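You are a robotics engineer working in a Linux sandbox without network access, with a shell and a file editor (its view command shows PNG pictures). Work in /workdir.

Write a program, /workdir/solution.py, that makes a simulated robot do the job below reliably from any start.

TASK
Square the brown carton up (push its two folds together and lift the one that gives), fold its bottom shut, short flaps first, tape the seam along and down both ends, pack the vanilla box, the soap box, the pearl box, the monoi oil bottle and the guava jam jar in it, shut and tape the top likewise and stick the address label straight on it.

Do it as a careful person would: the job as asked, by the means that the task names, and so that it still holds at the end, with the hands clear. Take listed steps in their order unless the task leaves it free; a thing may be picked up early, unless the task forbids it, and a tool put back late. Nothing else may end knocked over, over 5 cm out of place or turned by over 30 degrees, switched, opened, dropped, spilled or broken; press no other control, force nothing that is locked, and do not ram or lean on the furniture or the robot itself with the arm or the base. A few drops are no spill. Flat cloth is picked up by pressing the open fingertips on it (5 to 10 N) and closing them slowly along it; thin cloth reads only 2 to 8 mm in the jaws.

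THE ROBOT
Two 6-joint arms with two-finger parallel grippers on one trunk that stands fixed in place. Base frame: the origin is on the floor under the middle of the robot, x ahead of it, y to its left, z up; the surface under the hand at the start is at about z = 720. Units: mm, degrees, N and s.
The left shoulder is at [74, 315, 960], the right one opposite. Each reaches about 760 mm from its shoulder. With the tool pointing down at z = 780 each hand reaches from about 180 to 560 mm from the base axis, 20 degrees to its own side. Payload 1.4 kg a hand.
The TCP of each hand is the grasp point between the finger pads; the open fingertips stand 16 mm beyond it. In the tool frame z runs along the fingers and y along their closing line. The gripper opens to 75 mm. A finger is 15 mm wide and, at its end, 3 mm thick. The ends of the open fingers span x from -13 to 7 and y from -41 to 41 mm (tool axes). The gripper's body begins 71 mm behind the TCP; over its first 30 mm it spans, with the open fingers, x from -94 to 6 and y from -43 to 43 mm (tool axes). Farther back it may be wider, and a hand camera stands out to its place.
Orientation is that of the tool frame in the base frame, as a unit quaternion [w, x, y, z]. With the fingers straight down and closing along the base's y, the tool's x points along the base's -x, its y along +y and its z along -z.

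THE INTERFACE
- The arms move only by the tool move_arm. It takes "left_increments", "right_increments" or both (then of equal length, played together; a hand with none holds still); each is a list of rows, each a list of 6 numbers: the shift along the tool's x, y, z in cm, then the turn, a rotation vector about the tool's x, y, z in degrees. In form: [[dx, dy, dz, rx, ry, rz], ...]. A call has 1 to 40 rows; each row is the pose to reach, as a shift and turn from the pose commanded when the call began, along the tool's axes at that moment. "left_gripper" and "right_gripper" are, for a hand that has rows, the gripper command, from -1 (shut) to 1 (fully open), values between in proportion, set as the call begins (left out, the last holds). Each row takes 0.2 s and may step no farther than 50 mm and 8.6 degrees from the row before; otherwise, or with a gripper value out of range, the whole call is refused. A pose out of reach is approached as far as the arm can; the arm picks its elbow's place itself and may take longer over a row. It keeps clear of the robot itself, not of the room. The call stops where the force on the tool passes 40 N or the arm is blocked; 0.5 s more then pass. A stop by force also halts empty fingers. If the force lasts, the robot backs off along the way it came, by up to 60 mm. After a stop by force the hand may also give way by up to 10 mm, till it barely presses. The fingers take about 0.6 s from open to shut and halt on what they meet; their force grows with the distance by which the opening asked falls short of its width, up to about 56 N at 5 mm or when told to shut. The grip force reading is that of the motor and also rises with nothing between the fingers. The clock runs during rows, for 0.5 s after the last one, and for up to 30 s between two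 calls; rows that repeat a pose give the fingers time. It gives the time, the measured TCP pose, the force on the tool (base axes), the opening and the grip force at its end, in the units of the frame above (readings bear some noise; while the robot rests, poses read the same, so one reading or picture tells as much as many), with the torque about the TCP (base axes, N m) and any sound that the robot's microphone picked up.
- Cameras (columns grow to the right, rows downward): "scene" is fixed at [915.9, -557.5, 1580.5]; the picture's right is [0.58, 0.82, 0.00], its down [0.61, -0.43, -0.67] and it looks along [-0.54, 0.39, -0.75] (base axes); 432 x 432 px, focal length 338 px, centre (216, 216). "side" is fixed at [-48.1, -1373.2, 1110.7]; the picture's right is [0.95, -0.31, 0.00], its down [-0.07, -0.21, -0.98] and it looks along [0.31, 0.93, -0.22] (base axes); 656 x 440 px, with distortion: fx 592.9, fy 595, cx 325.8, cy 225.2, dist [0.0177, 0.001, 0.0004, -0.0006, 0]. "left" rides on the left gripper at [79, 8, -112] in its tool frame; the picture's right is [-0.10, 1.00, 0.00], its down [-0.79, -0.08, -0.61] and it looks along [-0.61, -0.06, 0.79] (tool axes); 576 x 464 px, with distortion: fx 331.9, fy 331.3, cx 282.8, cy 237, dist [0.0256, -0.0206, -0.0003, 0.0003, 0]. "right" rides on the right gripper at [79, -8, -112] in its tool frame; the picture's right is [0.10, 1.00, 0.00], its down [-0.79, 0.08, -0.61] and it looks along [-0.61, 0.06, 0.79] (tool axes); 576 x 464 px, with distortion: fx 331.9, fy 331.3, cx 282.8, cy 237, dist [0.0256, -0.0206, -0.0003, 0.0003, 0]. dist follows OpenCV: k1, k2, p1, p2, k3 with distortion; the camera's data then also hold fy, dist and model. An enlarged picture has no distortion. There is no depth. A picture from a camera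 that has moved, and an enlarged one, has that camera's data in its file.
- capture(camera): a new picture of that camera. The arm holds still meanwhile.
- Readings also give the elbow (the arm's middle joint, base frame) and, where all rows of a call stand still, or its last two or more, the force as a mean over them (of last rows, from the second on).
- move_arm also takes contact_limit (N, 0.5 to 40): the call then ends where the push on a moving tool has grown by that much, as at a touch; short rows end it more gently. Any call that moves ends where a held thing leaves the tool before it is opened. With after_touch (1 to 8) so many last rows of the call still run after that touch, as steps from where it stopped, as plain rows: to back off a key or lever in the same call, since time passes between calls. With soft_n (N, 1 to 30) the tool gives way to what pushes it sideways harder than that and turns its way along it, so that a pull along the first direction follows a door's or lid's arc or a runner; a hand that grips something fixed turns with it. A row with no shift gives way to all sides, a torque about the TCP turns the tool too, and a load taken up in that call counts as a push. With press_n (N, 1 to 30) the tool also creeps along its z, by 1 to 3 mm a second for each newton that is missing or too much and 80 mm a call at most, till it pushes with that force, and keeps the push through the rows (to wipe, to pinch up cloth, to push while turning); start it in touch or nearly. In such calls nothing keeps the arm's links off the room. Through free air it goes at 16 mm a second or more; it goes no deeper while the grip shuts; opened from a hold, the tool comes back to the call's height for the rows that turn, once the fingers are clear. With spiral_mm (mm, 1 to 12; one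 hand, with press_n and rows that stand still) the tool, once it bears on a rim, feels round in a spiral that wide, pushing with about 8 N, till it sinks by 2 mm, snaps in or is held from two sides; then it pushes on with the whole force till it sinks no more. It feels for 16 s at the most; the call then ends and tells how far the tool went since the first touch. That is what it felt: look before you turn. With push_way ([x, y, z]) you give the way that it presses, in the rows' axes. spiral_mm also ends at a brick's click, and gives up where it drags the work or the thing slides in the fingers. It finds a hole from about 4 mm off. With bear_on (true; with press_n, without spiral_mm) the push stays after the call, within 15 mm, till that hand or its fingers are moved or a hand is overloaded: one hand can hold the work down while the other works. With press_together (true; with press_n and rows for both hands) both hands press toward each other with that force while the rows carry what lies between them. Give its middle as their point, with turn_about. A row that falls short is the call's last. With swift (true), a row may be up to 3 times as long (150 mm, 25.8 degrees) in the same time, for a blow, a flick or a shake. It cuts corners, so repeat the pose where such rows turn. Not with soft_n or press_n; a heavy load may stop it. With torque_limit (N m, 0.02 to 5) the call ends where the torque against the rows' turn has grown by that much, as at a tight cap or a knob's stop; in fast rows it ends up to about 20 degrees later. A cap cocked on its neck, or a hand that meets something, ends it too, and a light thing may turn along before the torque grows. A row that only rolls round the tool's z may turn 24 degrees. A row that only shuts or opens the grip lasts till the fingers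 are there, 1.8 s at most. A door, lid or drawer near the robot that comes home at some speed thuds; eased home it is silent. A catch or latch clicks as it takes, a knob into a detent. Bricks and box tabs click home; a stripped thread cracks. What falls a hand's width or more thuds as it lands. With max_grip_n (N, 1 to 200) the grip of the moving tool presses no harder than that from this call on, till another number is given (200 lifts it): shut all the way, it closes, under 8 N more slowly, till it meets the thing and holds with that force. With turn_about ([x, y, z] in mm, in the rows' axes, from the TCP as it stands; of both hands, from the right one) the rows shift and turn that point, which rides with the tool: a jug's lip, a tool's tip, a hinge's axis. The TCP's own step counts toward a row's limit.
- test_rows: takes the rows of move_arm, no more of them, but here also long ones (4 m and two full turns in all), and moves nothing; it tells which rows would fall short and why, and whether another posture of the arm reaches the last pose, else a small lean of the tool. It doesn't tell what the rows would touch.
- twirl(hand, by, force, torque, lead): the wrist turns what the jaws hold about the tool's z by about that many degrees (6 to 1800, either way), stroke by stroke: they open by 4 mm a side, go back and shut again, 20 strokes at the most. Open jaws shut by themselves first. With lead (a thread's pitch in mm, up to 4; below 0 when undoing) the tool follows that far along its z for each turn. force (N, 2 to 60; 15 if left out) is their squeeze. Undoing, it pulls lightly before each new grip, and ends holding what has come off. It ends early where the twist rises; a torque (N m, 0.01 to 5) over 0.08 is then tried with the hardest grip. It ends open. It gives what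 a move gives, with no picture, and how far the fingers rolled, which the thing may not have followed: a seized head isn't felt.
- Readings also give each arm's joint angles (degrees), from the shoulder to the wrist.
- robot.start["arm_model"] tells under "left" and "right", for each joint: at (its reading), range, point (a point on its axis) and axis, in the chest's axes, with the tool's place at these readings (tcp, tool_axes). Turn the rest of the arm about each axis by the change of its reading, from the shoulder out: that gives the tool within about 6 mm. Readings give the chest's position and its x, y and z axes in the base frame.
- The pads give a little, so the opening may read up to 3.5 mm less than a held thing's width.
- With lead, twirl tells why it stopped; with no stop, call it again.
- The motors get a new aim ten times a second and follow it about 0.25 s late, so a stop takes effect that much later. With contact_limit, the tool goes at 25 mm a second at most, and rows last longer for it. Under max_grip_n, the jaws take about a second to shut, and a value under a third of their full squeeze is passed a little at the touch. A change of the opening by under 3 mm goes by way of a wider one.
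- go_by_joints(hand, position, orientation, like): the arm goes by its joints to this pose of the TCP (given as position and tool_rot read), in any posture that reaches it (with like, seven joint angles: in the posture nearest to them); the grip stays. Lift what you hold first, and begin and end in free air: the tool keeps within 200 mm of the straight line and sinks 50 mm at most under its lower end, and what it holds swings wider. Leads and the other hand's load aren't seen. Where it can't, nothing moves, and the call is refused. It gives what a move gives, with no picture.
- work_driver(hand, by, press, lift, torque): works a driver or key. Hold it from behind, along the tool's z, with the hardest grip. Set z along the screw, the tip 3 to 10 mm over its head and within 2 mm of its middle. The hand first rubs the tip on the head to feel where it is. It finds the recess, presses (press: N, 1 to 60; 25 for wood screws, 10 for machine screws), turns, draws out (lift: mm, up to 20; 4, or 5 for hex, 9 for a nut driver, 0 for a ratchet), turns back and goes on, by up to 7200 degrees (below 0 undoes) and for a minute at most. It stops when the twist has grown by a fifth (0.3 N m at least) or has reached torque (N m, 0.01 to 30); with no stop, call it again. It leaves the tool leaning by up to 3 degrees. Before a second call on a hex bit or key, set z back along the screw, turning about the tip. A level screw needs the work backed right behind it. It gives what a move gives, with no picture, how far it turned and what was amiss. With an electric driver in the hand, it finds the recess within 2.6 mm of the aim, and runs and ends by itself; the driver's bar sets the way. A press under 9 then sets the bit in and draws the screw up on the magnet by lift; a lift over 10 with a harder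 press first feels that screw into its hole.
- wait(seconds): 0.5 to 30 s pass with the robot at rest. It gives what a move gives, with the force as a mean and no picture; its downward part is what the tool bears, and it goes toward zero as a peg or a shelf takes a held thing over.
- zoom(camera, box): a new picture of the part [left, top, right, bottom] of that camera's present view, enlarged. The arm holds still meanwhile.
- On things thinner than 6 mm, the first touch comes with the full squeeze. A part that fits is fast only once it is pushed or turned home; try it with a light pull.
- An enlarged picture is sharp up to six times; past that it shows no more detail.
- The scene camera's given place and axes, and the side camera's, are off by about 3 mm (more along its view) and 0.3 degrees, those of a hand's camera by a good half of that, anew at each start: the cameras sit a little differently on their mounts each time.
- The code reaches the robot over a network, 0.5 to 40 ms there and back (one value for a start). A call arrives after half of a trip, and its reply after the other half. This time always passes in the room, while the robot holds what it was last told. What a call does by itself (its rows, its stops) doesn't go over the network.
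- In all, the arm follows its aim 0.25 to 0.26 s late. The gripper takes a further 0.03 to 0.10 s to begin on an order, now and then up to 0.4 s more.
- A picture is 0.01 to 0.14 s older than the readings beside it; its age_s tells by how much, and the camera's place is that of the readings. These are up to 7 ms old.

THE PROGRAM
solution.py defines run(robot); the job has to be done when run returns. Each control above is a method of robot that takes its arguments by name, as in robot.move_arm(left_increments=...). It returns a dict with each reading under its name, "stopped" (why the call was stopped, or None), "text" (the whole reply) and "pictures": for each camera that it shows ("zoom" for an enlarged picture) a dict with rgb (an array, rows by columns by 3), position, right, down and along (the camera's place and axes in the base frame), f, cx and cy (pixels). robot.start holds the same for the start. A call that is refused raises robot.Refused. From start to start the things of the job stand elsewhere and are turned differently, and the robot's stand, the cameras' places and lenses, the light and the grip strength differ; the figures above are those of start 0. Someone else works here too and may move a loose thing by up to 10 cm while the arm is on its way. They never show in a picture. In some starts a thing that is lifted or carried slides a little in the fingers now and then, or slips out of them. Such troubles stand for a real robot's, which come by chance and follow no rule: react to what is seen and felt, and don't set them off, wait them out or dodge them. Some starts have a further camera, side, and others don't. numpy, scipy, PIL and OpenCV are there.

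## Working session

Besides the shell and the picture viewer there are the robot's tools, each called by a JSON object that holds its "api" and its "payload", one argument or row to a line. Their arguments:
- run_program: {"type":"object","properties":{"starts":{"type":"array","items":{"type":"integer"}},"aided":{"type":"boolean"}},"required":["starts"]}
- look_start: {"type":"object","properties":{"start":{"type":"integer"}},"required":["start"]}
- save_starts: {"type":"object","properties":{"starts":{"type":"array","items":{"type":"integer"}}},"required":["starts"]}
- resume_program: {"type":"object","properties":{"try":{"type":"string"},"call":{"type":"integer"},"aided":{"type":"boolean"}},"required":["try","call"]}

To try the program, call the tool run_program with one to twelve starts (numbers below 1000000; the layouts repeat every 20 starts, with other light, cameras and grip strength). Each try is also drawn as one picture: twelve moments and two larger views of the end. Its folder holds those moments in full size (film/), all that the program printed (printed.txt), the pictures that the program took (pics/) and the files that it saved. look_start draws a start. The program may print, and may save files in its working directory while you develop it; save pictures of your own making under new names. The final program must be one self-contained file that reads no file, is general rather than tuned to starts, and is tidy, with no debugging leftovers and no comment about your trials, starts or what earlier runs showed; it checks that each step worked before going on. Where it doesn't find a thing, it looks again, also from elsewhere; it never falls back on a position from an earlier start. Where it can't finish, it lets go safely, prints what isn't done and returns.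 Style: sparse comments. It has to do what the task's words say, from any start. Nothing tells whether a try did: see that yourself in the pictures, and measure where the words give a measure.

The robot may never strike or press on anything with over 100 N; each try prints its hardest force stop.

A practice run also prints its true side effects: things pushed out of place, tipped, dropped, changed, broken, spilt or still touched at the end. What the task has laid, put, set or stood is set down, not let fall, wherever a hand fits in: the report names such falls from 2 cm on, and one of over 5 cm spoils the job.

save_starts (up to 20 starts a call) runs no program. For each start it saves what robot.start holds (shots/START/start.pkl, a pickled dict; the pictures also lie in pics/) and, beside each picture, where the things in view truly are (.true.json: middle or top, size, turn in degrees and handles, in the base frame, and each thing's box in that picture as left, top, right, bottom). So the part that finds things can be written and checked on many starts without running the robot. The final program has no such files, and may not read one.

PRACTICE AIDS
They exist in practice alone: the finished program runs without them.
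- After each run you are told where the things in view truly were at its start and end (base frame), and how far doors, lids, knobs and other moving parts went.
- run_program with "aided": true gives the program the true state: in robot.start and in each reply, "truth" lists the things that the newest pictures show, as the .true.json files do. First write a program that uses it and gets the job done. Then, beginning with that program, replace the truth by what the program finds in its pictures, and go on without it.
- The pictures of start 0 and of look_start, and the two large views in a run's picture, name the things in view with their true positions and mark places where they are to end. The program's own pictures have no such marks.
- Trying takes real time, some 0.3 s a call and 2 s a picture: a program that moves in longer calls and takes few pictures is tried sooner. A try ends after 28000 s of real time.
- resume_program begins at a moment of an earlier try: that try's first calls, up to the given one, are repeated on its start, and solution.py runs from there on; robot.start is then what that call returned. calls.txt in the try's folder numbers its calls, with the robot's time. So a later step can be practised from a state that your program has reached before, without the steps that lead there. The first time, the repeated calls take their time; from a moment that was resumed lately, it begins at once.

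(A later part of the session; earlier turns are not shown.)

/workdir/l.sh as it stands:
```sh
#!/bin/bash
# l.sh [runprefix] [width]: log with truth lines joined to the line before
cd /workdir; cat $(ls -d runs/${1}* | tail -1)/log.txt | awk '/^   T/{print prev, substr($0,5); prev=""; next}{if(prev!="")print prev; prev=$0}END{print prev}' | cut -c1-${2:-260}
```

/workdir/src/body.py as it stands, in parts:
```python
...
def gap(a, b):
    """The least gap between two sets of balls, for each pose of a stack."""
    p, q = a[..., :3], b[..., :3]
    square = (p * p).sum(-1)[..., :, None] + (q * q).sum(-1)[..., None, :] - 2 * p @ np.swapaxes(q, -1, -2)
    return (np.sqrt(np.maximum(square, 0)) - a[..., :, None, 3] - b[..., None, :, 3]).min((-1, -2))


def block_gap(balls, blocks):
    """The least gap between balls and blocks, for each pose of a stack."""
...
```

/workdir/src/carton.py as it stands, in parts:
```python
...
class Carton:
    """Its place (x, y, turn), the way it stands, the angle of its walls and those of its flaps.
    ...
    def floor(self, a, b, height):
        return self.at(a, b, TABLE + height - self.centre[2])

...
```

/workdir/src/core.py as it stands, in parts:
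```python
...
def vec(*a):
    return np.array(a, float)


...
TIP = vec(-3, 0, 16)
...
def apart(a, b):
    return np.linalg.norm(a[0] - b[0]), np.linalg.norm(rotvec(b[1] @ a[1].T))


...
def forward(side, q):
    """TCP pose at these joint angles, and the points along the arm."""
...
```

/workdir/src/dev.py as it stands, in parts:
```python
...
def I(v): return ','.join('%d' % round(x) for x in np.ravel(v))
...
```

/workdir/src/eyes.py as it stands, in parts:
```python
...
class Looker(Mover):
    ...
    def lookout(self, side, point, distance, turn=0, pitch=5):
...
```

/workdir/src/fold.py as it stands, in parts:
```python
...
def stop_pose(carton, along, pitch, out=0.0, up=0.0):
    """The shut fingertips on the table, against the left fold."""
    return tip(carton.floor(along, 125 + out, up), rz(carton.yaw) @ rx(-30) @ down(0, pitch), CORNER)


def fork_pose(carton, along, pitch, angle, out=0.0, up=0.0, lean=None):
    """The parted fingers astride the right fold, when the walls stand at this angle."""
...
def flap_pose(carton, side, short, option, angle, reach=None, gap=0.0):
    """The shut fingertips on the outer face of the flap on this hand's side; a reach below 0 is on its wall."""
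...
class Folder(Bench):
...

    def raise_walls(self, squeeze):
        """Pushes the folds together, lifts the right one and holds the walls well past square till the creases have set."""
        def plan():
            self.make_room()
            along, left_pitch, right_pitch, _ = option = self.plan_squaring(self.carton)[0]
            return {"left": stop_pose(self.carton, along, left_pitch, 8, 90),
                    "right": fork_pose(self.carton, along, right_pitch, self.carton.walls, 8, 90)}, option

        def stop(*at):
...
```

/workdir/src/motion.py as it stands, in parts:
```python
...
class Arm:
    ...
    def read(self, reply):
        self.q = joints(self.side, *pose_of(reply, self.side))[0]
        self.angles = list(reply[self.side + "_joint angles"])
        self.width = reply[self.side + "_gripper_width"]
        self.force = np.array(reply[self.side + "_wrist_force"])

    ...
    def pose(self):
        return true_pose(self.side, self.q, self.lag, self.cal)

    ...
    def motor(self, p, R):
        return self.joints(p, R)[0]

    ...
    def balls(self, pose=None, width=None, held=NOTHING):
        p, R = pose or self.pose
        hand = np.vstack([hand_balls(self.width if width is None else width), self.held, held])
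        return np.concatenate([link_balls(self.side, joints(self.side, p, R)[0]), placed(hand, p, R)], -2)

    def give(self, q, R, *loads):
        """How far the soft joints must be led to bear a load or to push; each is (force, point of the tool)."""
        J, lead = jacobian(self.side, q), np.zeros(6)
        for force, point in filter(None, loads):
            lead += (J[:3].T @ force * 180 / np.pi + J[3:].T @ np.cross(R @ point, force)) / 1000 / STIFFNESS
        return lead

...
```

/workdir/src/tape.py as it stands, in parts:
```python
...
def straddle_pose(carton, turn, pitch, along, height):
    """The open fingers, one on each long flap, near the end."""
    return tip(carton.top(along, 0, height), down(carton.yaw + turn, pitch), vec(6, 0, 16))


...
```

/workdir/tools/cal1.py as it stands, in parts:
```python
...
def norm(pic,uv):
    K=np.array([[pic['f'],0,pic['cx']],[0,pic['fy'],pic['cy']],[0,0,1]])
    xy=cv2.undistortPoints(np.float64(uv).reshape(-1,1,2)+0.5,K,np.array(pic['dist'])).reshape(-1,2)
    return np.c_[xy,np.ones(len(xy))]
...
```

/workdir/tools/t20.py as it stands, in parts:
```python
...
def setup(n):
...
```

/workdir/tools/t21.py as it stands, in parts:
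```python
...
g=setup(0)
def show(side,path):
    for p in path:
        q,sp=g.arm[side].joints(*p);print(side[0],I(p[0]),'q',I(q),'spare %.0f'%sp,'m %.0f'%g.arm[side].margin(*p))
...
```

```bash
cd /workdir; ./l.sh 059_start0 200 | grep -v 'fit_carton\|settle' | awk '/== 10 to_taping/,/m478/' | cut -c1-170 | head -70
```

```text
== 10 to_taping
  choose to_taping/bring ['433', '-200', '0'] 18
  choose to_taping/bring/step_toward ['1', '0', '0'] 27
  choose bring/drag/approach/plan/plan_drag ['right', '2', '0', '30', '0'] 105
m412 t723 ing/drag/approach/plan/home/travel l e-1,1,0 F1,0,0 w0 
m413 t725 /bring/drag/approach/arrive/travel r e0,1,0 F0,-1,0 w50 
  SAW v98 upright [403.3  -0.5  91.8] w88 0,85,1,85 90,90,90,90 off 2 
m416 t726 to_taping/bring/drag r e-1,-1,1 F0,0,1 w50 
m419 t729 to_taping/bring/drag r e0,0,0 F-1,-1,1 w50 
  grip right 3.1
m421 t737 to_taping/bring/drag r e1,1,-3 F-2,-1,-3 w3 brow=439,-284,777,-179,90 guav=417,-194,758,107,6 mono=437,-156,763,-155,0 pear=355,-169,745,-89,0 soap=362,-235,741
m422 t738 to_taping/bring/drag r e1,1,-2 F-1,0,-1 w3 
m424 t741 to_taping/bring/drag r e2,0,-2 F-1,0,-1 w50 
  SAW v100 upright [ 435.6 -198.5    1.3] w88 0,86,0,84 90,90,90,90 off 3 
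== ck11 call 426 t741 cpu 18 00:06:12
== 11 seal
  choose _to_flaps/approach/plan/plan_flaps ['0', '0', '0'] 65
  choose _to_flaps/approach/plan/plan_flaps ['0', '0', '0'] 45
m427 t745 me_to_flaps/approach/arrive/travel r e-1,-2,0 F0,0,2 w0 
m428 t748 me_to_flaps/approach/arrive/travel l e0,-2,2 F-2,2,-1 w0 
  SAW v103 upright [ 435.9 -198.9    1.5] w88 0,85,-1,83 90,90,90,90 off 1 
m432 t750 hut_long/crease_long/come_to_flaps l e0,2,3 F-2,2,-1 w0 r e0,-2,-1 F0,-1,1 w0 
m435 t752 hut_long/crease_long/come_to_flaps l e1,-1,1 F-3,3,-1 w0 r e0,0,1 F2,-1,-1 w0 
m436 t753 al/shut_long/crease_long/fold_long l e0,-6,2 F-2,8,0 w0 r e-2,5,1 F2,-6,-2 w0 btf=11 ftf=6
m437 t754 al/shut_long/crease_long/fold_long l e0,-2,4 F-3,10,1 w0 r e-3,5,1 F2,-6,0 w0 btf=14
m438 t755 al/shut_long/crease_long/fold_long l e2,7,-4 F-3,10,3 w0 r e-3,5,1 F0,-5,1 w0 btf=18 guav=418,-197,758,109,6
m439 t756 al/shut_long/crease_long/fold_long l e2,24,-16 F-2,12,4 w0 r e-3,4,1 F1,-5,0 w0 
m440 t757 al/shut_long/crease_long/fold_long l e4,29,-5 F-2,12,8 w0 r e-2,2,1 F-1,-5,1 w0 brow=436,-289,777,-180,90 btf=23 ftf=8 guav=419,-200,758,108,6 mono=441,-160,762
  ! 758.7 ['stopped in row 3 (left hand): the force on the tool passed its limit at 40 N (the readings are from after the stop); the commanded pose is now the measured on
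m441 t758 al/shut_long/crease_long/fold_long l e0,0,0 F0,0,0 w0 r e0,0,0 F0,0,-1 w0 brow=439,-296,777,-180,90 btf=8 ftf=1 guav=421,-206,758,109,6 mono=443,-168,763,-156,0
m442 t760 al/shut_long/crease_long/fold_long l e0,41,-5 F-1,10,16 w0 r e0,-1,-1 F1,-3,0 w0 blue=436,-366,749,2,0 brow=439,-300,777,180,90 ftf=5 guav=422,-209,758,108,6 mo
m443 t762 seal/shut_long/crease_long ftf=7
m444 t762 al/shut_long/crease_long/fold_long l e-2,41,-8 F-2,12,24 w0 r e-3,5,-1 F4,-6,1 w0 ftf=25
m445 t763 al/shut_long/crease_long/fold_long l e-2,41,-8 F-2,13,21 w0 r e-3,5,-3 F3,-6,1 w0 ftf=35
m446 t764 al/shut_long/crease_long/fold_long l e-2,41,-8 F-1,10,21 w0 r e-4,8,-4 F2,-4,1 w0 ftf=46 ltf=88
m447 t765 al/shut_long/crease_long/fold_long l e-2,41,-8 F-2,12,22 w0 r e-18,20,-6 F0,0,1 w0 ftf=18 ltf=86
m448 t766 al/shut_long/crease_long/fold_long l e-2,41,-8 F1,10,23 w0 r e-22,18,-9 F0,-1,2 w0 
m449 t768 al/shut_long/crease_long/fold_long l e-2,41,-8 F-3,11,21 w0 r e-23,14,-7 F-1,-1,6 w0 ftf=24
m450 t769 al/shut_long/crease_long/fold_long l e-2,41,-8 F-1,10,23 w0 r e-22,21,9 F-3,4,13 w0 ftf=32
m452 t792 seal/shut_long/crease_long l e0,-4,-6 F3,-2,1 w0 r e-2,5,1 F-1,2,-2 w0 blue=436,-380,749,-1,0 brow=442,-316,777,-178,90 ftf=20 guav=423,-227,758,111,5 mono=443,
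m453 t794 seal/shut_long/travel r e-2,4,1 F2,-1,1 w50 
  choose n_straddle/plan_beside/plan_roller [(5, -7)] 20
  choose n_straddle/plan_beside/plan_roller [(-5, 0)] 22
  choose ach/plan/plan_straddle/plan_beside ['-30', '55', '-62'] 21
m454 t796 l/shut_long/approach/arrive/travel l e-1,-4,7 F0,0,0 w74 
m457 t801 oach/see_carton/look/arrive/travel l e1,-2,-4 F2,-3,1 w74 
m459 t803 oach/see_carton/look/arrive/travel r e-1,2,5 F-1,-1,-2 w75 
m461 t805 ng/approach/see_carton/home/travel r e0,0,-4 F0,1,-1 w75 
m462 t808 ng/approach/see_carton/home/travel l e6,-3,-14 F0,1,-2 w74 
  SAW v108 upright [ 441.  -230.9    1.9] w88 18,85,7,84 90,90,90,90 off 100 
  choose n_straddle/plan_beside/plan_roller [(0, -7)] -1
  choose n_straddle/plan_beside/plan_roller [(-5, 0)] 18
  choose ach/plan/plan_straddle/plan_beside ['-30', '55', '-62'] 21
m464 t819 l/shut_long/approach/arrive/travel l e-2,-6,7 F-2,6,-2 w74 
  SAW v110 upright [ 440.8 -230.4    1.9] w88 17,85,7,83 90,90,90,90 off 1 
  choose _to_flaps/approach/plan/plan_flaps ['0', '0', '0'] 32
  choose _to_flaps/approach/plan/plan_flaps ['0', '0', '0'] 45
m467 t824 me_to_flaps/approach/arrive/travel l e1,-6,2 F1,-2,2 w0 
m468 t826 me_to_flaps/approach/arrive/travel r e-1,7,2 F-2,1,1 w0 
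  SAW v113 upright [ 440.9 -231.6    1.8] w88 19,84,7,82 90,90,90,90 off 1 
m472 t828 hut_long/crease_long/come_to_flaps l e-2,-3,3 F-2,3,-1 w0 r e-1,7,-1 F0,0,1 w0 
m475 t831 hut_long/crease_long/come_to_flaps l e2,0,4 F-2,2,0 w0 r e-1,-1,1 F2,-3,0 w0 
m476 t832 al/shut_long/crease_long/fold_long l e3,-5,8 F-1,8,1 w0 r e-3,10,3 F2,-4,0 w0 btf=21 ftf=26
m477 t833 al/shut_long/crease_long/fold_long l e2,-4,7 F-2,8,3 w0 r e-3,9,3 F0,-5,0 w0 btf=23
m478 t834 al/shut_long/crease_long/fold_long l e3,-6,9 F0,6,4 w0 r e-3,9,3 F2,-4,0 w0 btf=34 rtf=86 rw=89
```

```bash
cd /workdir; for r in 059_start0 057_start0 059_start4; do echo "---- $r"; ./l.sh $r 200 | grep -v 'fit_carton\|settle\|choose' | awk '/== . fold_short/,/== ck/' | sed 's/fold_short\///; s/come_to_flaps/ctf/' | cut -c1-150 | grep -v travel; done
```

```text
---- 059_start0
== 3 fold_short
  SAW v35 legs [380.4   6.   98.6] w89 1,0,-1,-2 4,-3,-1,-1 off 2 
m100 t185 ctf l e1,1,-1 F0,1,1 w0 r e1,-1,-2 F4,-1,1 w0 
m103 t187 ctf l e0,0,3 F-2,0,0 w0 r e-1,1,0 F2,0,1 w0 
m104 t189 press l e0,-3,6 F-1,4,2 w0 r e-3,3,2 F3,-4,2 w0 lbf=13 rbf=12 rw=90
m105 t190 press l e-1,0,2 F-1,3,2 w0 r e-3,-2,0 F2,-4,3 w0 lbf=37 rbf=36
m106 t191 press l e-2,9,-4 F0,4,4 w0 r e-2,-12,-4 F1,-3,5 w0 lbf=62 rbf=60
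m107 t192 press l e-2,9,-5 F0,1,4 w0 r e-2,-9,-4 F0,-1,4 w0 lbf=93 rbf=93
m108 t193 press l e1,3,2 F0,1,4 w0 r e-2,-4,-1 F0,1,5 w0 lbf=97 rbf=103
m109 t195 press l e1,1,6 F-1,0,2 w0 lbf=147
m111 t207 press l e-2,2,-1 F2,0,1 w0 lbf=109 rbf=104
m112 t208 press l e-11,8,-12 F2,-1,2 w0 r e-1,-3,-1 F0,0,3 w0 brow=294,-5,861,-81,90 lbf=119 rbf=100
m113 t210 press r e2,2,6 F-1,2,2 w0 rbf=148
m115 t222 press r e-2,0,-1 F1,1,0 w0 rbf=110
m116 t225 fold_short l e-1,0,2 F1,-1,-1 w0 r e-1,1,3 F1,0,-1 w0 lbf=89 rbf=90
  SAW v38 legs [380.    5.1  99.1] w91 -1,87,0,90 5,-6,0,0 off 1 
== ck04 call 119 t225 cpu 5 23:54:45
== 9 fold_short
  SAW v93 upright [403.9  -0.5  91.7] w88 2,1,-1,-3 90,90,90,90 off 1 
m394 t662 ctf l e0,1,0 F-1,0,1 w0 r e-1,0,1 F0,-1,0 w0 
m395 t663 ctf l e-1,2,-1 F-1,1,1 w0 r e-3,0,-1 F2,0,-1 w0 
m396 t664 press l e0,-3,2 F-1,4,2 w0 r e-3,1,0 F-2,-4,1 w0 ltf=10 rtf=14
m397 t665 press l e0,3,0 F-1,4,3 w0 r e-4,-5,-2 F1,-4,4 w0 ltf=33 rtf=38
m398 t666 press l e0,11,-5 F-2,3,4 w0 r e-5,-14,-9 F0,-5,4 w0 ltf=60 rtf=66
m399 t667 press l e0,9,-6 F0,0,4 w0 r e-4,-9,-7 F0,-1,3 w0 ltf=93 rtf=94
m400 t668 press l e2,5,0 F1,0,4 w0 r e-5,-4,-5 F0,1,4 w0 ltf=98 rtf=105
m401 t670 press l e3,1,4 F0,-2,2 w0 ltf=142
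m403 t682 press l e-2,3,-3 F1,-2,0 w0 ltf=111 rtf=107
m404 t684 press l e-9,9,-13 F2,-1,1 w0 r e-3,-5,-4 F0,0,3 w0 ltf=122 rtf=102
m405 t685 press r e0,-2,2 F-2,0,2 w0 rtf=140
m407 t698 press r e-2,-3,-4 F2,1,1 w0 rtf=111
m408 t700 fold_short l e-1,0,-1 F0,0,-2 w0 r e1,-1,-2 F-1,0,0 w0 ltf=86 rtf=85
  SAW v96 upright [404.2  -2.1  92. ] w88 -1,85,-1,86 90,90,90,90 off 2 
== ck10 call 411 t700 cpu 6 00:05:17
---- 057_start0
---- 059_start4
== 3 fold_short
  SAW v40 legs [414.7  -7.3  94.1] w95 0,-1,0,1 5,0,-4,-3 off 2 
m126 t266 ctf l e-1,2,-1 F0,0,1 w0 r e1,0,-2 F2,-1,1 w0 
m129 t269 ctf l e1,-1,1 F-1,0,0 w0 r e2,0,0 F3,0,-1 w0 
m130 t270 press l e1,-4,3 F0,4,3 w0 r e0,4,3 F3,-4,2 w0 brow=327,-4,861,-87,90 lbf=14 rbf=12
m131 t271 press l e-2,1,0 F1,4,4 w0 r e3,-2,1 F2,-3,3 w0 lbf=37 rbf=35
m132 t272 press l e-3,10,-5 F0,5,6 w0 r e4,-13,0 F0,-5,5 w0 bbf=-2 fbf=-3 lbf=61 rbf=57
m133 t273 press l e-3,6,-8 F-1,0,4 w0 r e3,-9,-2 F0,-1,4 w0 brow=328,-8,861,-87,90 lbf=94 rbf=92 rw=88
m134 t274 press l e0,1,-2 F0,-1,4 w0 r e0,-2,-1 F0,1,4 w0 lbf=99 rbf=105
m135 t276 press l e-1,-1,1 F-1,0,1 w0 lbf=149
m137 t288 press l e-3,-1,-4 F1,-2,0 w0 lbf=111 rbf=107
m138 t290 press l e-10,6,-17 F1,-2,1 w0 r e1,-5,-2 F0,0,3 w0 lbf=123 rbf=104
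m139 t292 press r e5,0,5 F-1,1,1 w0 rbf=151
m141 t304 press r e0,0,-1 F2,1,0 w0 rbf=112
m142 t306 fold_short l e0,-2,2 F0,0,-2 w0 r e-2,1,2 F-5,0,-2 w0 lbf=95 rbf=96
  SAW v43 legs [416.3  -9.1  93.1] w92 -1,96,-1,95 5,1,-1,-4 off 2 
== ck04 call 145 t306 cpu 6 23:55:34
```

```bash
cd /workdir; cat tools/t21.py; cat tools/fake.py; cat tools/t20.py; cat tools/ed.py
```

```text
import sys;sys.argv=sys.argv[:1];__name__='x';exec(open('tools/t20.py').read())
g=setup(0)
def show(side,path):
    for p in path:
        q,sp=g.arm[side].joints(*p);print(side[0],I(p[0]),'q',I(q),'spare %.0f'%sp,'m %.0f'%g.arm[side].margin(*p))
def part(i,nh=0):
    for n,k in(('upper',6),('fore',7),('wrist',4),('motor',2),('palm',len(PALM)-1),('cam',1),('finger',2*len(FINGER))):
        if i<k:return n+str(i)
        i-=k
    return 'held'
def why(s,paths,width=0,skip=("carton","table"),alone=False,also=(),held=NOTHING):
    out=[]
    for side,path in paths.items():
        P=stack(path);m=s.arm[side].margin(*P);k=m.argmin();q,sp=s.arm[side].joints(*path[k]);out.append((2.5*m[k],'reach %s#%d q%s sp%d'%(side[0],k,I(q),sp)))
        B=s.arm[side].balls(P,each(width,side),held if side==list(paths)[-1] else NOTHING)
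        named=[(n,b) for n,bs in s.blocks.items() if n not in skip for b in bs]+[('also%d'%i,b) for i,b in enumerate(also)]
        for n,b in named:
            d=block_gap(B[:,6:,None,:],[b]);k,i=np.unravel_index(d.argmin(),d.shape);out.append((d.min(),'%s %s#%d %s'%(n,side[0],k,part(i+6))))
        d=B[:,6:19+len(PALM),2]-B[:,6:19+len(PALM),3]-TABLE;out.append((d.min(),'table'))
    return ' | '.join('%d %s'%o for o in sorted(out)[:3])
"""Kinematic stand-in for the robot; the pictures are blank."""
class Fake:
    class Refused(Exception): pass
    def __init__(s,n):
        s.start=start(n);s.pose={k:pose_of(s.start,k) for k in SIGN};s.w={k:75 for k in SIGN};s.t=0;s.n=0;s.trace=[];s.hold={k:0 for k in SIGN}
    def reply(s):
        r=dict(text='',stopped=None,clock=s.t);s.n+=1
        for k,(p,R) in s.pose.items():
            x,y,z,w=Rotation.from_matrix(R).as_quat();r.update({k+'_joint angles':[0]*7,k+'_position':p,k+'_tool_rot':[w,x,y,z],k+'_gripper_width':max(s.w[k],s.hold[k]),k+'_wrist_force':[0,0,0]})
        return r
    def wait(s,seconds): s.t+=seconds;return s.reply()
    def move_arm(s,**a):
        for k in SIGN:
            if k+'_increments' in a:
                rows=np.array(a[k+'_increments']);p,R=s.pose[k];s.pose[k]=p+R@rows[-1,:3]*10,R@from_rotvec(rows[-1,3:])
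                assert len(rows)<=40
                if k+'_gripper' in a: s.w[k]=(a[k+'_gripper']+1)*37.5
        s.t+=.2*len(rows)+.5;return s.reply()
    def capture(s,camera): s.t+=0;return dict(pictures={camera:s.start['pictures'][camera]})
    def zoom(s,camera,box): return dict(pictures={'zoom':s.start['pictures'][camera]})
"""offline feasibility: t20.py layouts [verbose]"""
exec(open('tools/common.py').read());exec(open('tools/fake.py').read())
import traceback
KN=pickle.load(open('tools/known.pkl','rb')) if os.path.exists('tools/known.pkl') else {}
V=len(sys.argv)>2
gapes=lambda *a:True
class G(Packer):
    def look(s,*a): Packer.look(s,*a)
    def see_carton(s,*a,**k): s.note_carton(s.carton);return 0
    def see_thing(s,*a): return True
    def see_gun(s,*a): return 1
    def taped(s): s.home();return True
    def shoot(s,*a): pass
    def zoom(s,*a): pass
    def grip(s,side,w,f=200):
        s.robot.hold[side]=s.expect if w==0 else 0;s.expect=3
        return Packer.grip(s,side,w,f)
    def pick(s,side,name,plan,opening,width,force): s.expect=width;return Packer.pick(s,side,name,plan,opening,width,force)
    def drag(s,place,lift): s.out.append('drag'+I(place)+':%d'%s.plan_drag(place)[1]);Packer.drag(s,place,lift)
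    def slide_flat(s,*a): s.out.append('slide'+I(a));Packer.slide_flat(s,*a)
    def restage(s,*a): Packer.restage(s,*a);s.out.append('restage '+a[1][:4]+I(s.places[a[1]]));return True
    def choose(s,*a,**k):
        s.depth+=1;r=Packer.choose(s,*a,**k);s.depth-=1
        if s.depth==0 and (V or r[1]<5) and not any(f.name in('short_room','slot_room','tape_room','plan_turn') for f in traceback.extract_stack()):
            t='%s%s:%d'%(traceback.extract_stack()[-2].name.replace('plan_',''),'('+','.join(x[0] if isinstance(x,str) else str(x).replace(' ','') if isinstance(x,tuple) else '%d'%x for x in r[0])+')',r[1])
            if t not in s.out and (V or traceback.extract_stack()[-3].name not in('short_room','slot_room','<lambda>','<genexpr>','make_room')):s.out.append(t)
        return r
    def move(s,left=None,right=None,**k):
        r=Packer.move(s,left,right,**k)
        for n,p in(('left',left),('right',right)):
            if p is not None:
                m=s.arm[n].margin(*stack(p if isinstance(p,list) else [p])).min()
                if m<0:s.out.append('REACH %s %s %d'%([f.name for f in traceback.extract_stack() if f.name not in('go','move')][-1],n[0],m))
        who=[f.name for f in traceback.extract_stack() if f.name not in('go','move')][-1]
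        for n,p in(('left',left),('right',right)):
            if p is not None:
                d=block_gap(s.arm[n].balls(s.arm[n].told)[6:],s.blocks['robot'])
                if d<2:s.out.append('BODY %s %s %d'%(who,n[0],d))
        g=gap(s.left.balls(s.left.told),s.right.balls(s.right.told))
        if g<25:s.out.append('CGAP %s %d'%(who,g))
        g=gap(s.left.balls(s.left.aim),s.right.balls(s.right.aim))
        if g<33:s.out.append('GAP %s %d'%([f.name for f in traceback.extract_stack() if f.name not in('go','move')][-1],g))
        return r
def I(v): return ','.join('%d'%round(x) for x in np.ravel(v))
def setup(n):
    g=G(Fake(n));g.depth=0;g.expect=3;g.out=[];T=truth(n);v=g.masked(g.scene)
    g.edge=table_edge(v);g.note_carton(Carton(flat(T)))
    k=KN.get(n,{})
    g.blocks['poster']=k.get('poster') or poster_blocks(poster_foot([v],vec(g.edge+390,g.carton.floor(0,-60,0)[1],0)))
    for name in KINDS:
        p=k.get(name,trueplace(T,name))
        if p is None:
            p,q=find([v],name,vec(g.edge+210,g.carton.floor(0,-60,0)[1]+(370 if name not in('tape gun','vanilla box') else -400),0),(220,260,180));g.out.append('?'+name[:4]+I(p)+' %.2f'%q)
        g.note(name,p)
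    g.gun_rest=g.places["tape gun"];g.home();return g
if __name__=='__main__':
  for n in eval(sys.argv[1]):
    g=setup(n);t0=time.time();print('#',n,'edge %d'%g.edge,I(g.carton.place),*g.out)
    for st in STEPS[1:]:
        g.out=[];t=time.time()
        try: getattr(g,st)()
        except Trouble as e: print('  ',st,'TROUBLE',e,*g.out);break
        if V or g.out or time.time()-t>20: print('  ',st,I(g.carton.place),'cpu%d'%(time.time()-t),*g.out)
    print('   t%d calls %d cpu %d'%(g.robot.t,g.robot.n,time.time()-t0),flush=True)
def sub(f,a,b,n=1):
    f='/workdir/src/'+f+'.py';s=open(f).read(); assert a in s,(f,a); open(f,'w').write(s.replace(a,b,n))
def cut(f,a,b,new=''):
    """replace from a up to (not including) b"""
    f='/workdir/src/'+f+'.py';s=open(f).read(); i=s.index(a); j=s.index(b,i+1) if b else len(s); open(f,'w').write(s[:i]+new+s[j:])
```

```bash
cd /workdir; cat > /tmp/a.py <<'E'
exec(open('tools/t21.py').read())
def lead(side,pose,F,tag):
    arm=g.arm[side];q=arm.motor(*pose);d=arm.give(q,pose[1],(F,TIP));p,R=forward(side,q+d)[:2];print(tag,'lead mm',I(p-pose[0]),'%.0f'%np.linalg.norm(p-pose[0]),'deg %.1f'%apart((p,R),pose)[1],'dq',d)
c=Carton((441,-231,2),'upright',90)
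for F in (10,12,14,15):
    lead('left',flap_pose(c,'left',False,(0,0,0),90),-F*Z,'flap%d'%F)
    lead('left',straddle_pose(c,-30,55,-62,0),-F*Z,'str%d'%F)
c=Carton((430,-140,5),'legs',90)
for F in (15,):
    lead('left',flap_pose(c,'left',False,(0,0,0),90),-F*Z,'flap%d'%F)
    lead('left',straddle_pose(c,0,50,-76,0),-F*Z,'str%d'%F)
c=g.carton
for F in (24,28,32):
    lead('left',stop_pose(c,0,0),-F*Y,'sq');lead('right',fork_pose(c,0,0,2),F*Y,'sq')
E
OMP_NUM_THREADS=1 python3 /tmp/a.py; grep -h 'choose to_taping/bring \|choose ach/plan/plan_straddle/plan_beside' runs/059_start[04]/log.txt | uniq
```

```text
flap10 lead mm -33,45,-75 94 deg 15.2 dq [ 0.   4.4  2.8  7.8  0.9 -1.1]
str10 lead mm -30,47,-80 97 deg 16.2 dq [ 0.   4.3  2.8  8.9 -2.9  0. ]
flap12 lead mm -40,55,-89 112 deg 18.2 dq [ 0.   5.3  3.3  9.4  1.1 -1.3]
str12 lead mm -36,58,-94 116 deg 19.5 dq [ 0.   5.2  3.4 10.6 -3.5  0. ]
flap14 lead mm -47,65,-101 129 deg 21.3 dq [ 0.   6.2  3.9 10.9  1.3 -1.5]
str14 lead mm -43,69,-107 135 deg 22.7 dq [ 0.   6.   3.9 12.4 -4.1  0. ]
flap15 lead mm -51,70,-107 138 deg 22.8 dq [ 0.   6.6  4.2 11.7  1.4 -1.7]
str15 lead mm -47,75,-114 144 deg 24.3 dq [ 0.   6.5  4.2 13.3 -4.4  0. ]
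flap15 lead mm -49,57,-92 118 deg 21.8 dq [ 0.   5.8  4.1 11.7  1.7 -1.7]
str15 lead mm -35,25,-78 89 deg 16.3 dq [ 0.   5.4  3.3  5.  -8.8 -0. ]
sq lead mm -11,-86,48 99 deg 22.0 dq [  6.1  -0.5  -0.9  -3.9 -21.1   4.9]
sq lead mm -7,107,32 112 deg 24.8 dq [  6.1  -0.3  -0.5  -2.3 -24.6   5.6]
sq lead mm -14,-99,57 115 deg 25.7 dq [  7.1  -0.6  -1.   -4.6 -24.6   5.7]
sq lead mm -11,123,40 129 deg 28.9 dq [  7.1  -0.3  -0.5  -2.7 -28.7   6.5]
sq lead mm -19,-110,67 131 deg 29.4 dq [  8.1  -0.7  -1.2  -5.2 -28.1   6.5]
sq lead mm -14,138,49 147 deg 33.1 dq [  8.1  -0.3  -0.6  -3.  -32.8   7.4]
  choose to_taping/bring ['433', '-110', '5'] 21
  choose ach/plan/plan_straddle/plan_beside ['0', '55', '-76'] 25
  choose to_taping/bring ['433', '-200', '0'] 18
  choose ach/plan/plan_straddle/plan_beside ['-30', '55', '-62'] 21
  choose to_taping/bring ['434', '-110', '5'] 21
  choose ach/plan/plan_straddle/plan_beside ['0', '55', '-76'] 25
```

```bash
cd /workdir; ./l.sh 059_start1 220 | grep -v 'fit_carton' | tail -42
```

```text
m8 t12 /calibrate_arms/look/arrive/travel l e-1,0,-3 F-1,0,0 w74 btf=0 labe=541,245,757,-90,0
m10 t17 /calibrate_arms/look/arrive/travel l e2,1,1 F0,4,-2 w74 
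m12 t20 /calibrate_arms/look/arrive/travel l e0,-1,-2 F3,-2,1 w74 
m14 t23 /calibrate_arms/look/arrive/travel l e2,1,1 F-1,4,-1 w74 
m16 t26 /calibrate_arms/look/arrive/travel l e1,-1,-1 F1,-1,-1 w74 
m18 t28 /calibrate_arms/look/arrive/travel l e0,1,0 F-3,3,-1 w74 
m20 t32 survey/calibrate_arms/home/travel l e-4,-1,1 F1,0,1 w74 
m21 t34 /calibrate_arms/look/arrive/travel r e-2,0,2 F-2,-2,-1 w75 
m23 t36 /calibrate_arms/look/arrive/travel r e-1,0,0 F0,0,0 w75 
m25 t41 /calibrate_arms/look/arrive/travel r e2,1,3 F0,-1,0 w75 
m27 t45 /calibrate_arms/look/arrive/travel r e0,1,-1 F1,2,1 w75 
m29 t49 /calibrate_arms/look/arrive/travel r e0,-2,1 F-2,-2,0 w75 
m31 t54 /calibrate_arms/look/arrive/travel r e1,0,0 F1,-2,2 w75 
m33 t57 /calibrate_arms/look/arrive/travel r e-1,1,1 F-4,-1,-1 w75 
m35 t61 survey/calibrate_arms/home/travel r e-2,0,1 F0,-1,-1 w75 
  SAW v18 lying [355.5 -18.5  -0.1] w2 0,0,0,0 0,0,0,0 off 0 
  ! 70.9 ["left hand out of reach, approached as far as the arm can: row 5 (row 5: the arm would meet the robot's body; short by 27.0 mm and 4.0 degrees)"]
m37 t70 survey/look/arrive/travel l e0,0,0 F0,2,1 w74 
m38 t71 survey/look/arrive/travel l e0,0,-3 F0,-1,0 w74 
  ! 73.5 ["left hand out of reach, approached as far as the arm can: row 2 (row 2: the arm would meet the robot's body; short by 26.0 mm and 2.0 degrees)"]
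m40 t73 survey/look/arrive/travel l e0,0,0 F0,1,2 w74 
m41 t74 survey/look/arrive/travel l e0,-1,-3 F1,-2,-2 w74 
  ! 76.3 ["left hand out of reach, approached as far as the arm can: row 2 (row 2: the arm would meet the robot's body; short by 27.0 mm and 1.0 degrees)"]
m43 t76 survey/look/arrive/travel l e0,0,0 F0,0,2 w74 
m44 t77 survey/look/arrive/travel l e0,0,-2 F0,-1,-2 w74 
Traceback (most recent call last):
  File "solution.py", line 2327, in play
    name(g) if callable(name) else getattr(g, name)(*args)
                                   ~~~~~~~~~~~~~~~~^^^^^^^
  File "solution.py", line 1373, in survey
    views = [self.look(side, around + vec(dx, 0, TABLE + 30), 400, 0, -5) for dx in (-100, 70)]
             ~~~~~~~~~^^^^^^^^^^^^^^^^^^^^^^^^^^^^^^^^^^^^^^^^^^^^^^^^^^^
  File "solution.py", line 986, in look
    self.arrive({side: self.lookout(side, point, distance, turn, pitch)}, 75)
    ~~~~~~~~~~~^^^^^^^^^^^^^^^^^^^^^^^^^^^^^^^^^^^^^^^^^^^^^^^^^^^^^^^^^^^^^^
  File "solution.py", line 550, in arrive
    self.travel(side, goals[side], each(width, side))
    ~~~~~~~~~~~^^^^^^^^^^^^^^^^^^^^^^^^^^^^^^^^^^^^^^
  File "solution.py", line 539, in travel
    raise Trouble("the %s arm found no free way" % side)
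sol.Trouble: the left arm found no free way
```

```bash
cd /workdir; python3 tools/m.py 059_start1 'film/*' 3 520 '-6:'
```

```text
/workdir/runs/059_start1 6 (650, 1560, 3)
```

View /workdir/view/a.png

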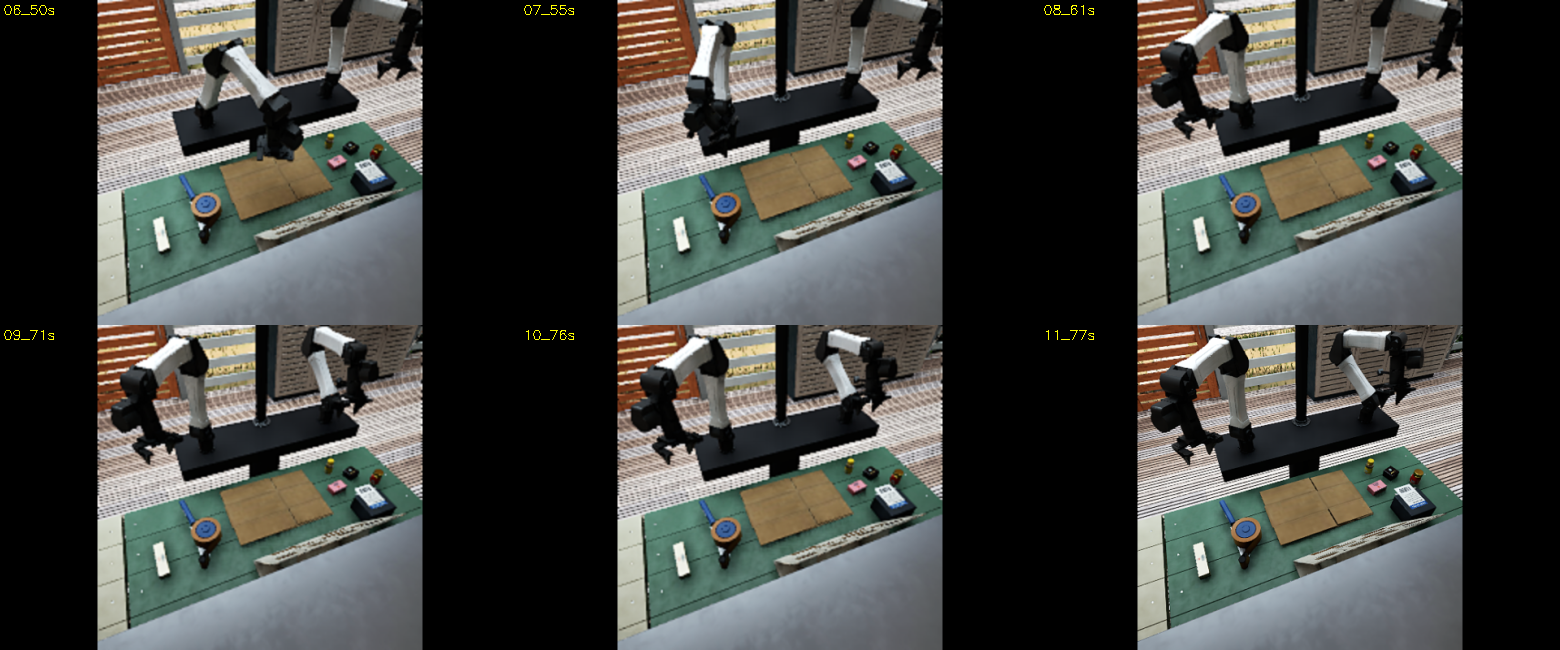

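```bash
cd /workdir; cat > /tmp/a.py <<'E'
exec(open('tools/t21.py').read())
g=setup(1)
for dx in (-100,70):
    p=g.lookout('left',vec(g.edge+210+dx,g.carton.floor(0,-60,0)[1]+370,750),400,0,-5);show('left',[p])
    B=g.left.balls(p,75);print(gap(B[:6],B[19:]),block_gap(B[6:],[(vec(60,300,920),np.eye(3),vec(50,50,70))]))
E
OMP_NUM_THREADS=1 python3 /tmp/a.py; ./l.sh 059_start3 190 | grep -v 'fit_carton\|settle' | awk '/== 1 square/,/== 3/' | sed 's/square\///; s/raise_walls/rw/' | cut -c1-170
```

```text
l 163,303,943 q -2,-50,141,69,89,-3 spare 287 m 19
-33.381598695069556 17.650198982354368
l 380,301,966 q 0,14,92,68,90,-1 spare 114 m 20
98.6756765245259 170.3907057468558
== 1 square
  choose roach/plan/make_room/plan_squaring ['-45', '15', '0', '110'] 14
  choose roach/plan/make_room/plan_squaring ['-45', '15', '0', '110'] 14
  choose _walls/approach/plan/plan_squaring ['-45', '15', '0', '110'] 14
m55 t87 rw/approach/arrive/travel r e0,1,2 F-3,0,0 w24 
m56 t90 rw/approach/arrive/travel l e-1,0,1 F-1,1,2 w0 
  SAW v30 lying [491.9   4.9   2.4] w2 0,0,0,0 0,0,0,0 off 0 
m60 t92 rw 
m63 t95 rw 
m64 t96 rw 
m65 t97 rw 
m66 t98 rw 
m67 t99 rw brow=493,9,724,-87,1 rw=4
m68 t100 rw 
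m69 t101 rw/lift rw=10
m70 t103 rw/lift rw=21
m71 t104 rw/lift rw=38
m72 t106 rw/lift rw=56
m73 t108 rw/lift rw=85
m74 t109 rw/lift 
m75 t112 rw/lift brow=498,-86,722,-87,0 rw=74
m76 t113 rw/lift 
m77 t115 rw l e-1,-2,-3 F1,0,-2 w0 brow=496,-33,722,-88,0 rw=26
m78 t118 rw/home/travel l e0,0,-1 F2,1,1 w0 
m79 t120 rw/lift r e0,-8,-27 F2,-1,0 w24 
m80 t121 rw/lift r e-2,-10,-23 F4,0,-1 w24 
m81 t123 rw/lift r e3,-11,-12 F-2,-1,0 w24 
m83 t156 rw r e1,0,2 F-2,1,0 w24 
m84 t159 rw/home/travel r e0,0,0 F1,0,0 w24 
m86 t164 uare/see_carton/look/arrive/travel l e1,1,2 F-3,4,-2 w74 
m88 t167 see_carton/look/arrive/home/travel l e0,0,0 F1,0,0 w74 
m89 t170 uare/see_carton/look/arrive/travel r e2,0,0 F1,0,1 w74 
m91 t172 see_carton/home/travel r e1,1,-1 F2,0,1 w74 
  SAW v34 lying [496.7 -34.9   1.3] w27 0,-1,-1,0 2,0,-2,-1 off 100 
  choose _walls/approach/plan/plan_squaring ['-25', '30', '0', '55'] 27
m93 t179 rw/approach/arrive/travel r e0,1,4 F-6,0,-1 w23 
m94 t184 rw/approach/arrive/travel l e-1,2,1 F3,0,1 w0 
  SAW v37 lying [497.  -34.8   1.2] w26 0,0,-1,0 1,1,0,-2 off 0 
m98 t188 rw 
m101 t190 rw 
m102 t191 rw rw=24
m103 t193 rw/lift brow=496,-30,722,-89,0 rw=42
m104 t195 rw/lift rw=60
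m105 t196 rw/lift rw=87
m106 t197 rw/lift 
m107 t199 rw/lift brow=499,-72,722,-88,0 rw=76
m108 t200 rw/lift 
m109 t202 rw l e-2,-2,-5 F0,0,-2 w0 
m110 t205 rw/home/travel l e0,-1,-1 F0,1,-1 w0 
m111 t207 rw/lift r e4,2,12 F2,-2,11 w23 rw=98
m112 t209 rw/lift r e5,3,3 F1,1,5 w24 brow=499,-68,722,-88,0 rw=115
m113 t210 rw/lift r e4,2,0 F0,2,3 w24 brow=499,-73,722,-88,0 rw=135
m115 t244 rw r e2,0,2 F-3,2,-1 w24 rw=94
m116 t247 rw/home/travel r e0,0,-1 F1,1,1 w24 
  SAW v38 lying [497.7 -76.4   2. ] w94 1,-2,-3,0 -1,-1,0,1 off 3 
== ck02 call 117 t247 cpu 14 23:54:11
== 2 stand_up
  choose stand_up/turn_carton/approach/plan ['465', '0', '10'] 20
m118 t251 turn_carton/approach/arrive/travel r e1,0,2 F-4,1,0 w0 
m119 t257 turn_carton/approach/arrive/travel l e-2,0,-1 F0,-1,3 w60 
  SAW v41 lying [498.1 -75.5   2. ] w94 3,-1,-2,0 -1,-2,0,1 off 1 
m123 t259 stand_up/turn_carton/follow l e2,2,1 F-1,1,-1 w60 r e0,-1,0 F2,-1,1 w0 
m126 t261 stand_up/turn_carton/follow l e2,0,3 F0,2,1 w60 r e-2,-1,-5 F3,-2,-1 w0 rw=91
m127 t263 stand_up/turn_carton/follow l e1,-5,4 F-1,12,1 w60 r e-5,3,-4 F1,-12,0 w0 
m128 t264 stand_up/turn_carton/follow l e-8,-4,-14 F2,8,-4 w60 r e0,5,-2 F0,-10,-1 w0 brow=487,-67,764,-85,6 rw=82
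m129 t267 stand_up/turn_carton/follow l e-15,-39,19 F-4,2,-1 w60 r e-16,38,14 F-2,-2,0 w0 brow=399,-36,910,-46,105 rw=42
m130 t270 stand_up/turn_carton/follow l e1,-35,23 F1,0,1 w60 r e-21,41,16 F0,-2,1 w0 brow=401,9,861,-43,90
m131 t272 stand_up/turn_carton/follow l e1,-36,25 F0,1,1 w59 r e-21,42,18 F1,-1,1 w0 
m132 t274 stand_up/turn_carton/follow l e0,-1,-3 F0,0,-2 w59 r e0,2,4 F-3,1,0 w0 brow=408,-6,861,-48,90 rw=62
  SAW v42 legs [522.2 -32.3 131.8] w91 -1,65,16,8 -1,0,0,-2 off 66 
== ck03 call 133 t274 cpu 4 23:55:02
== 3 fold_short
```

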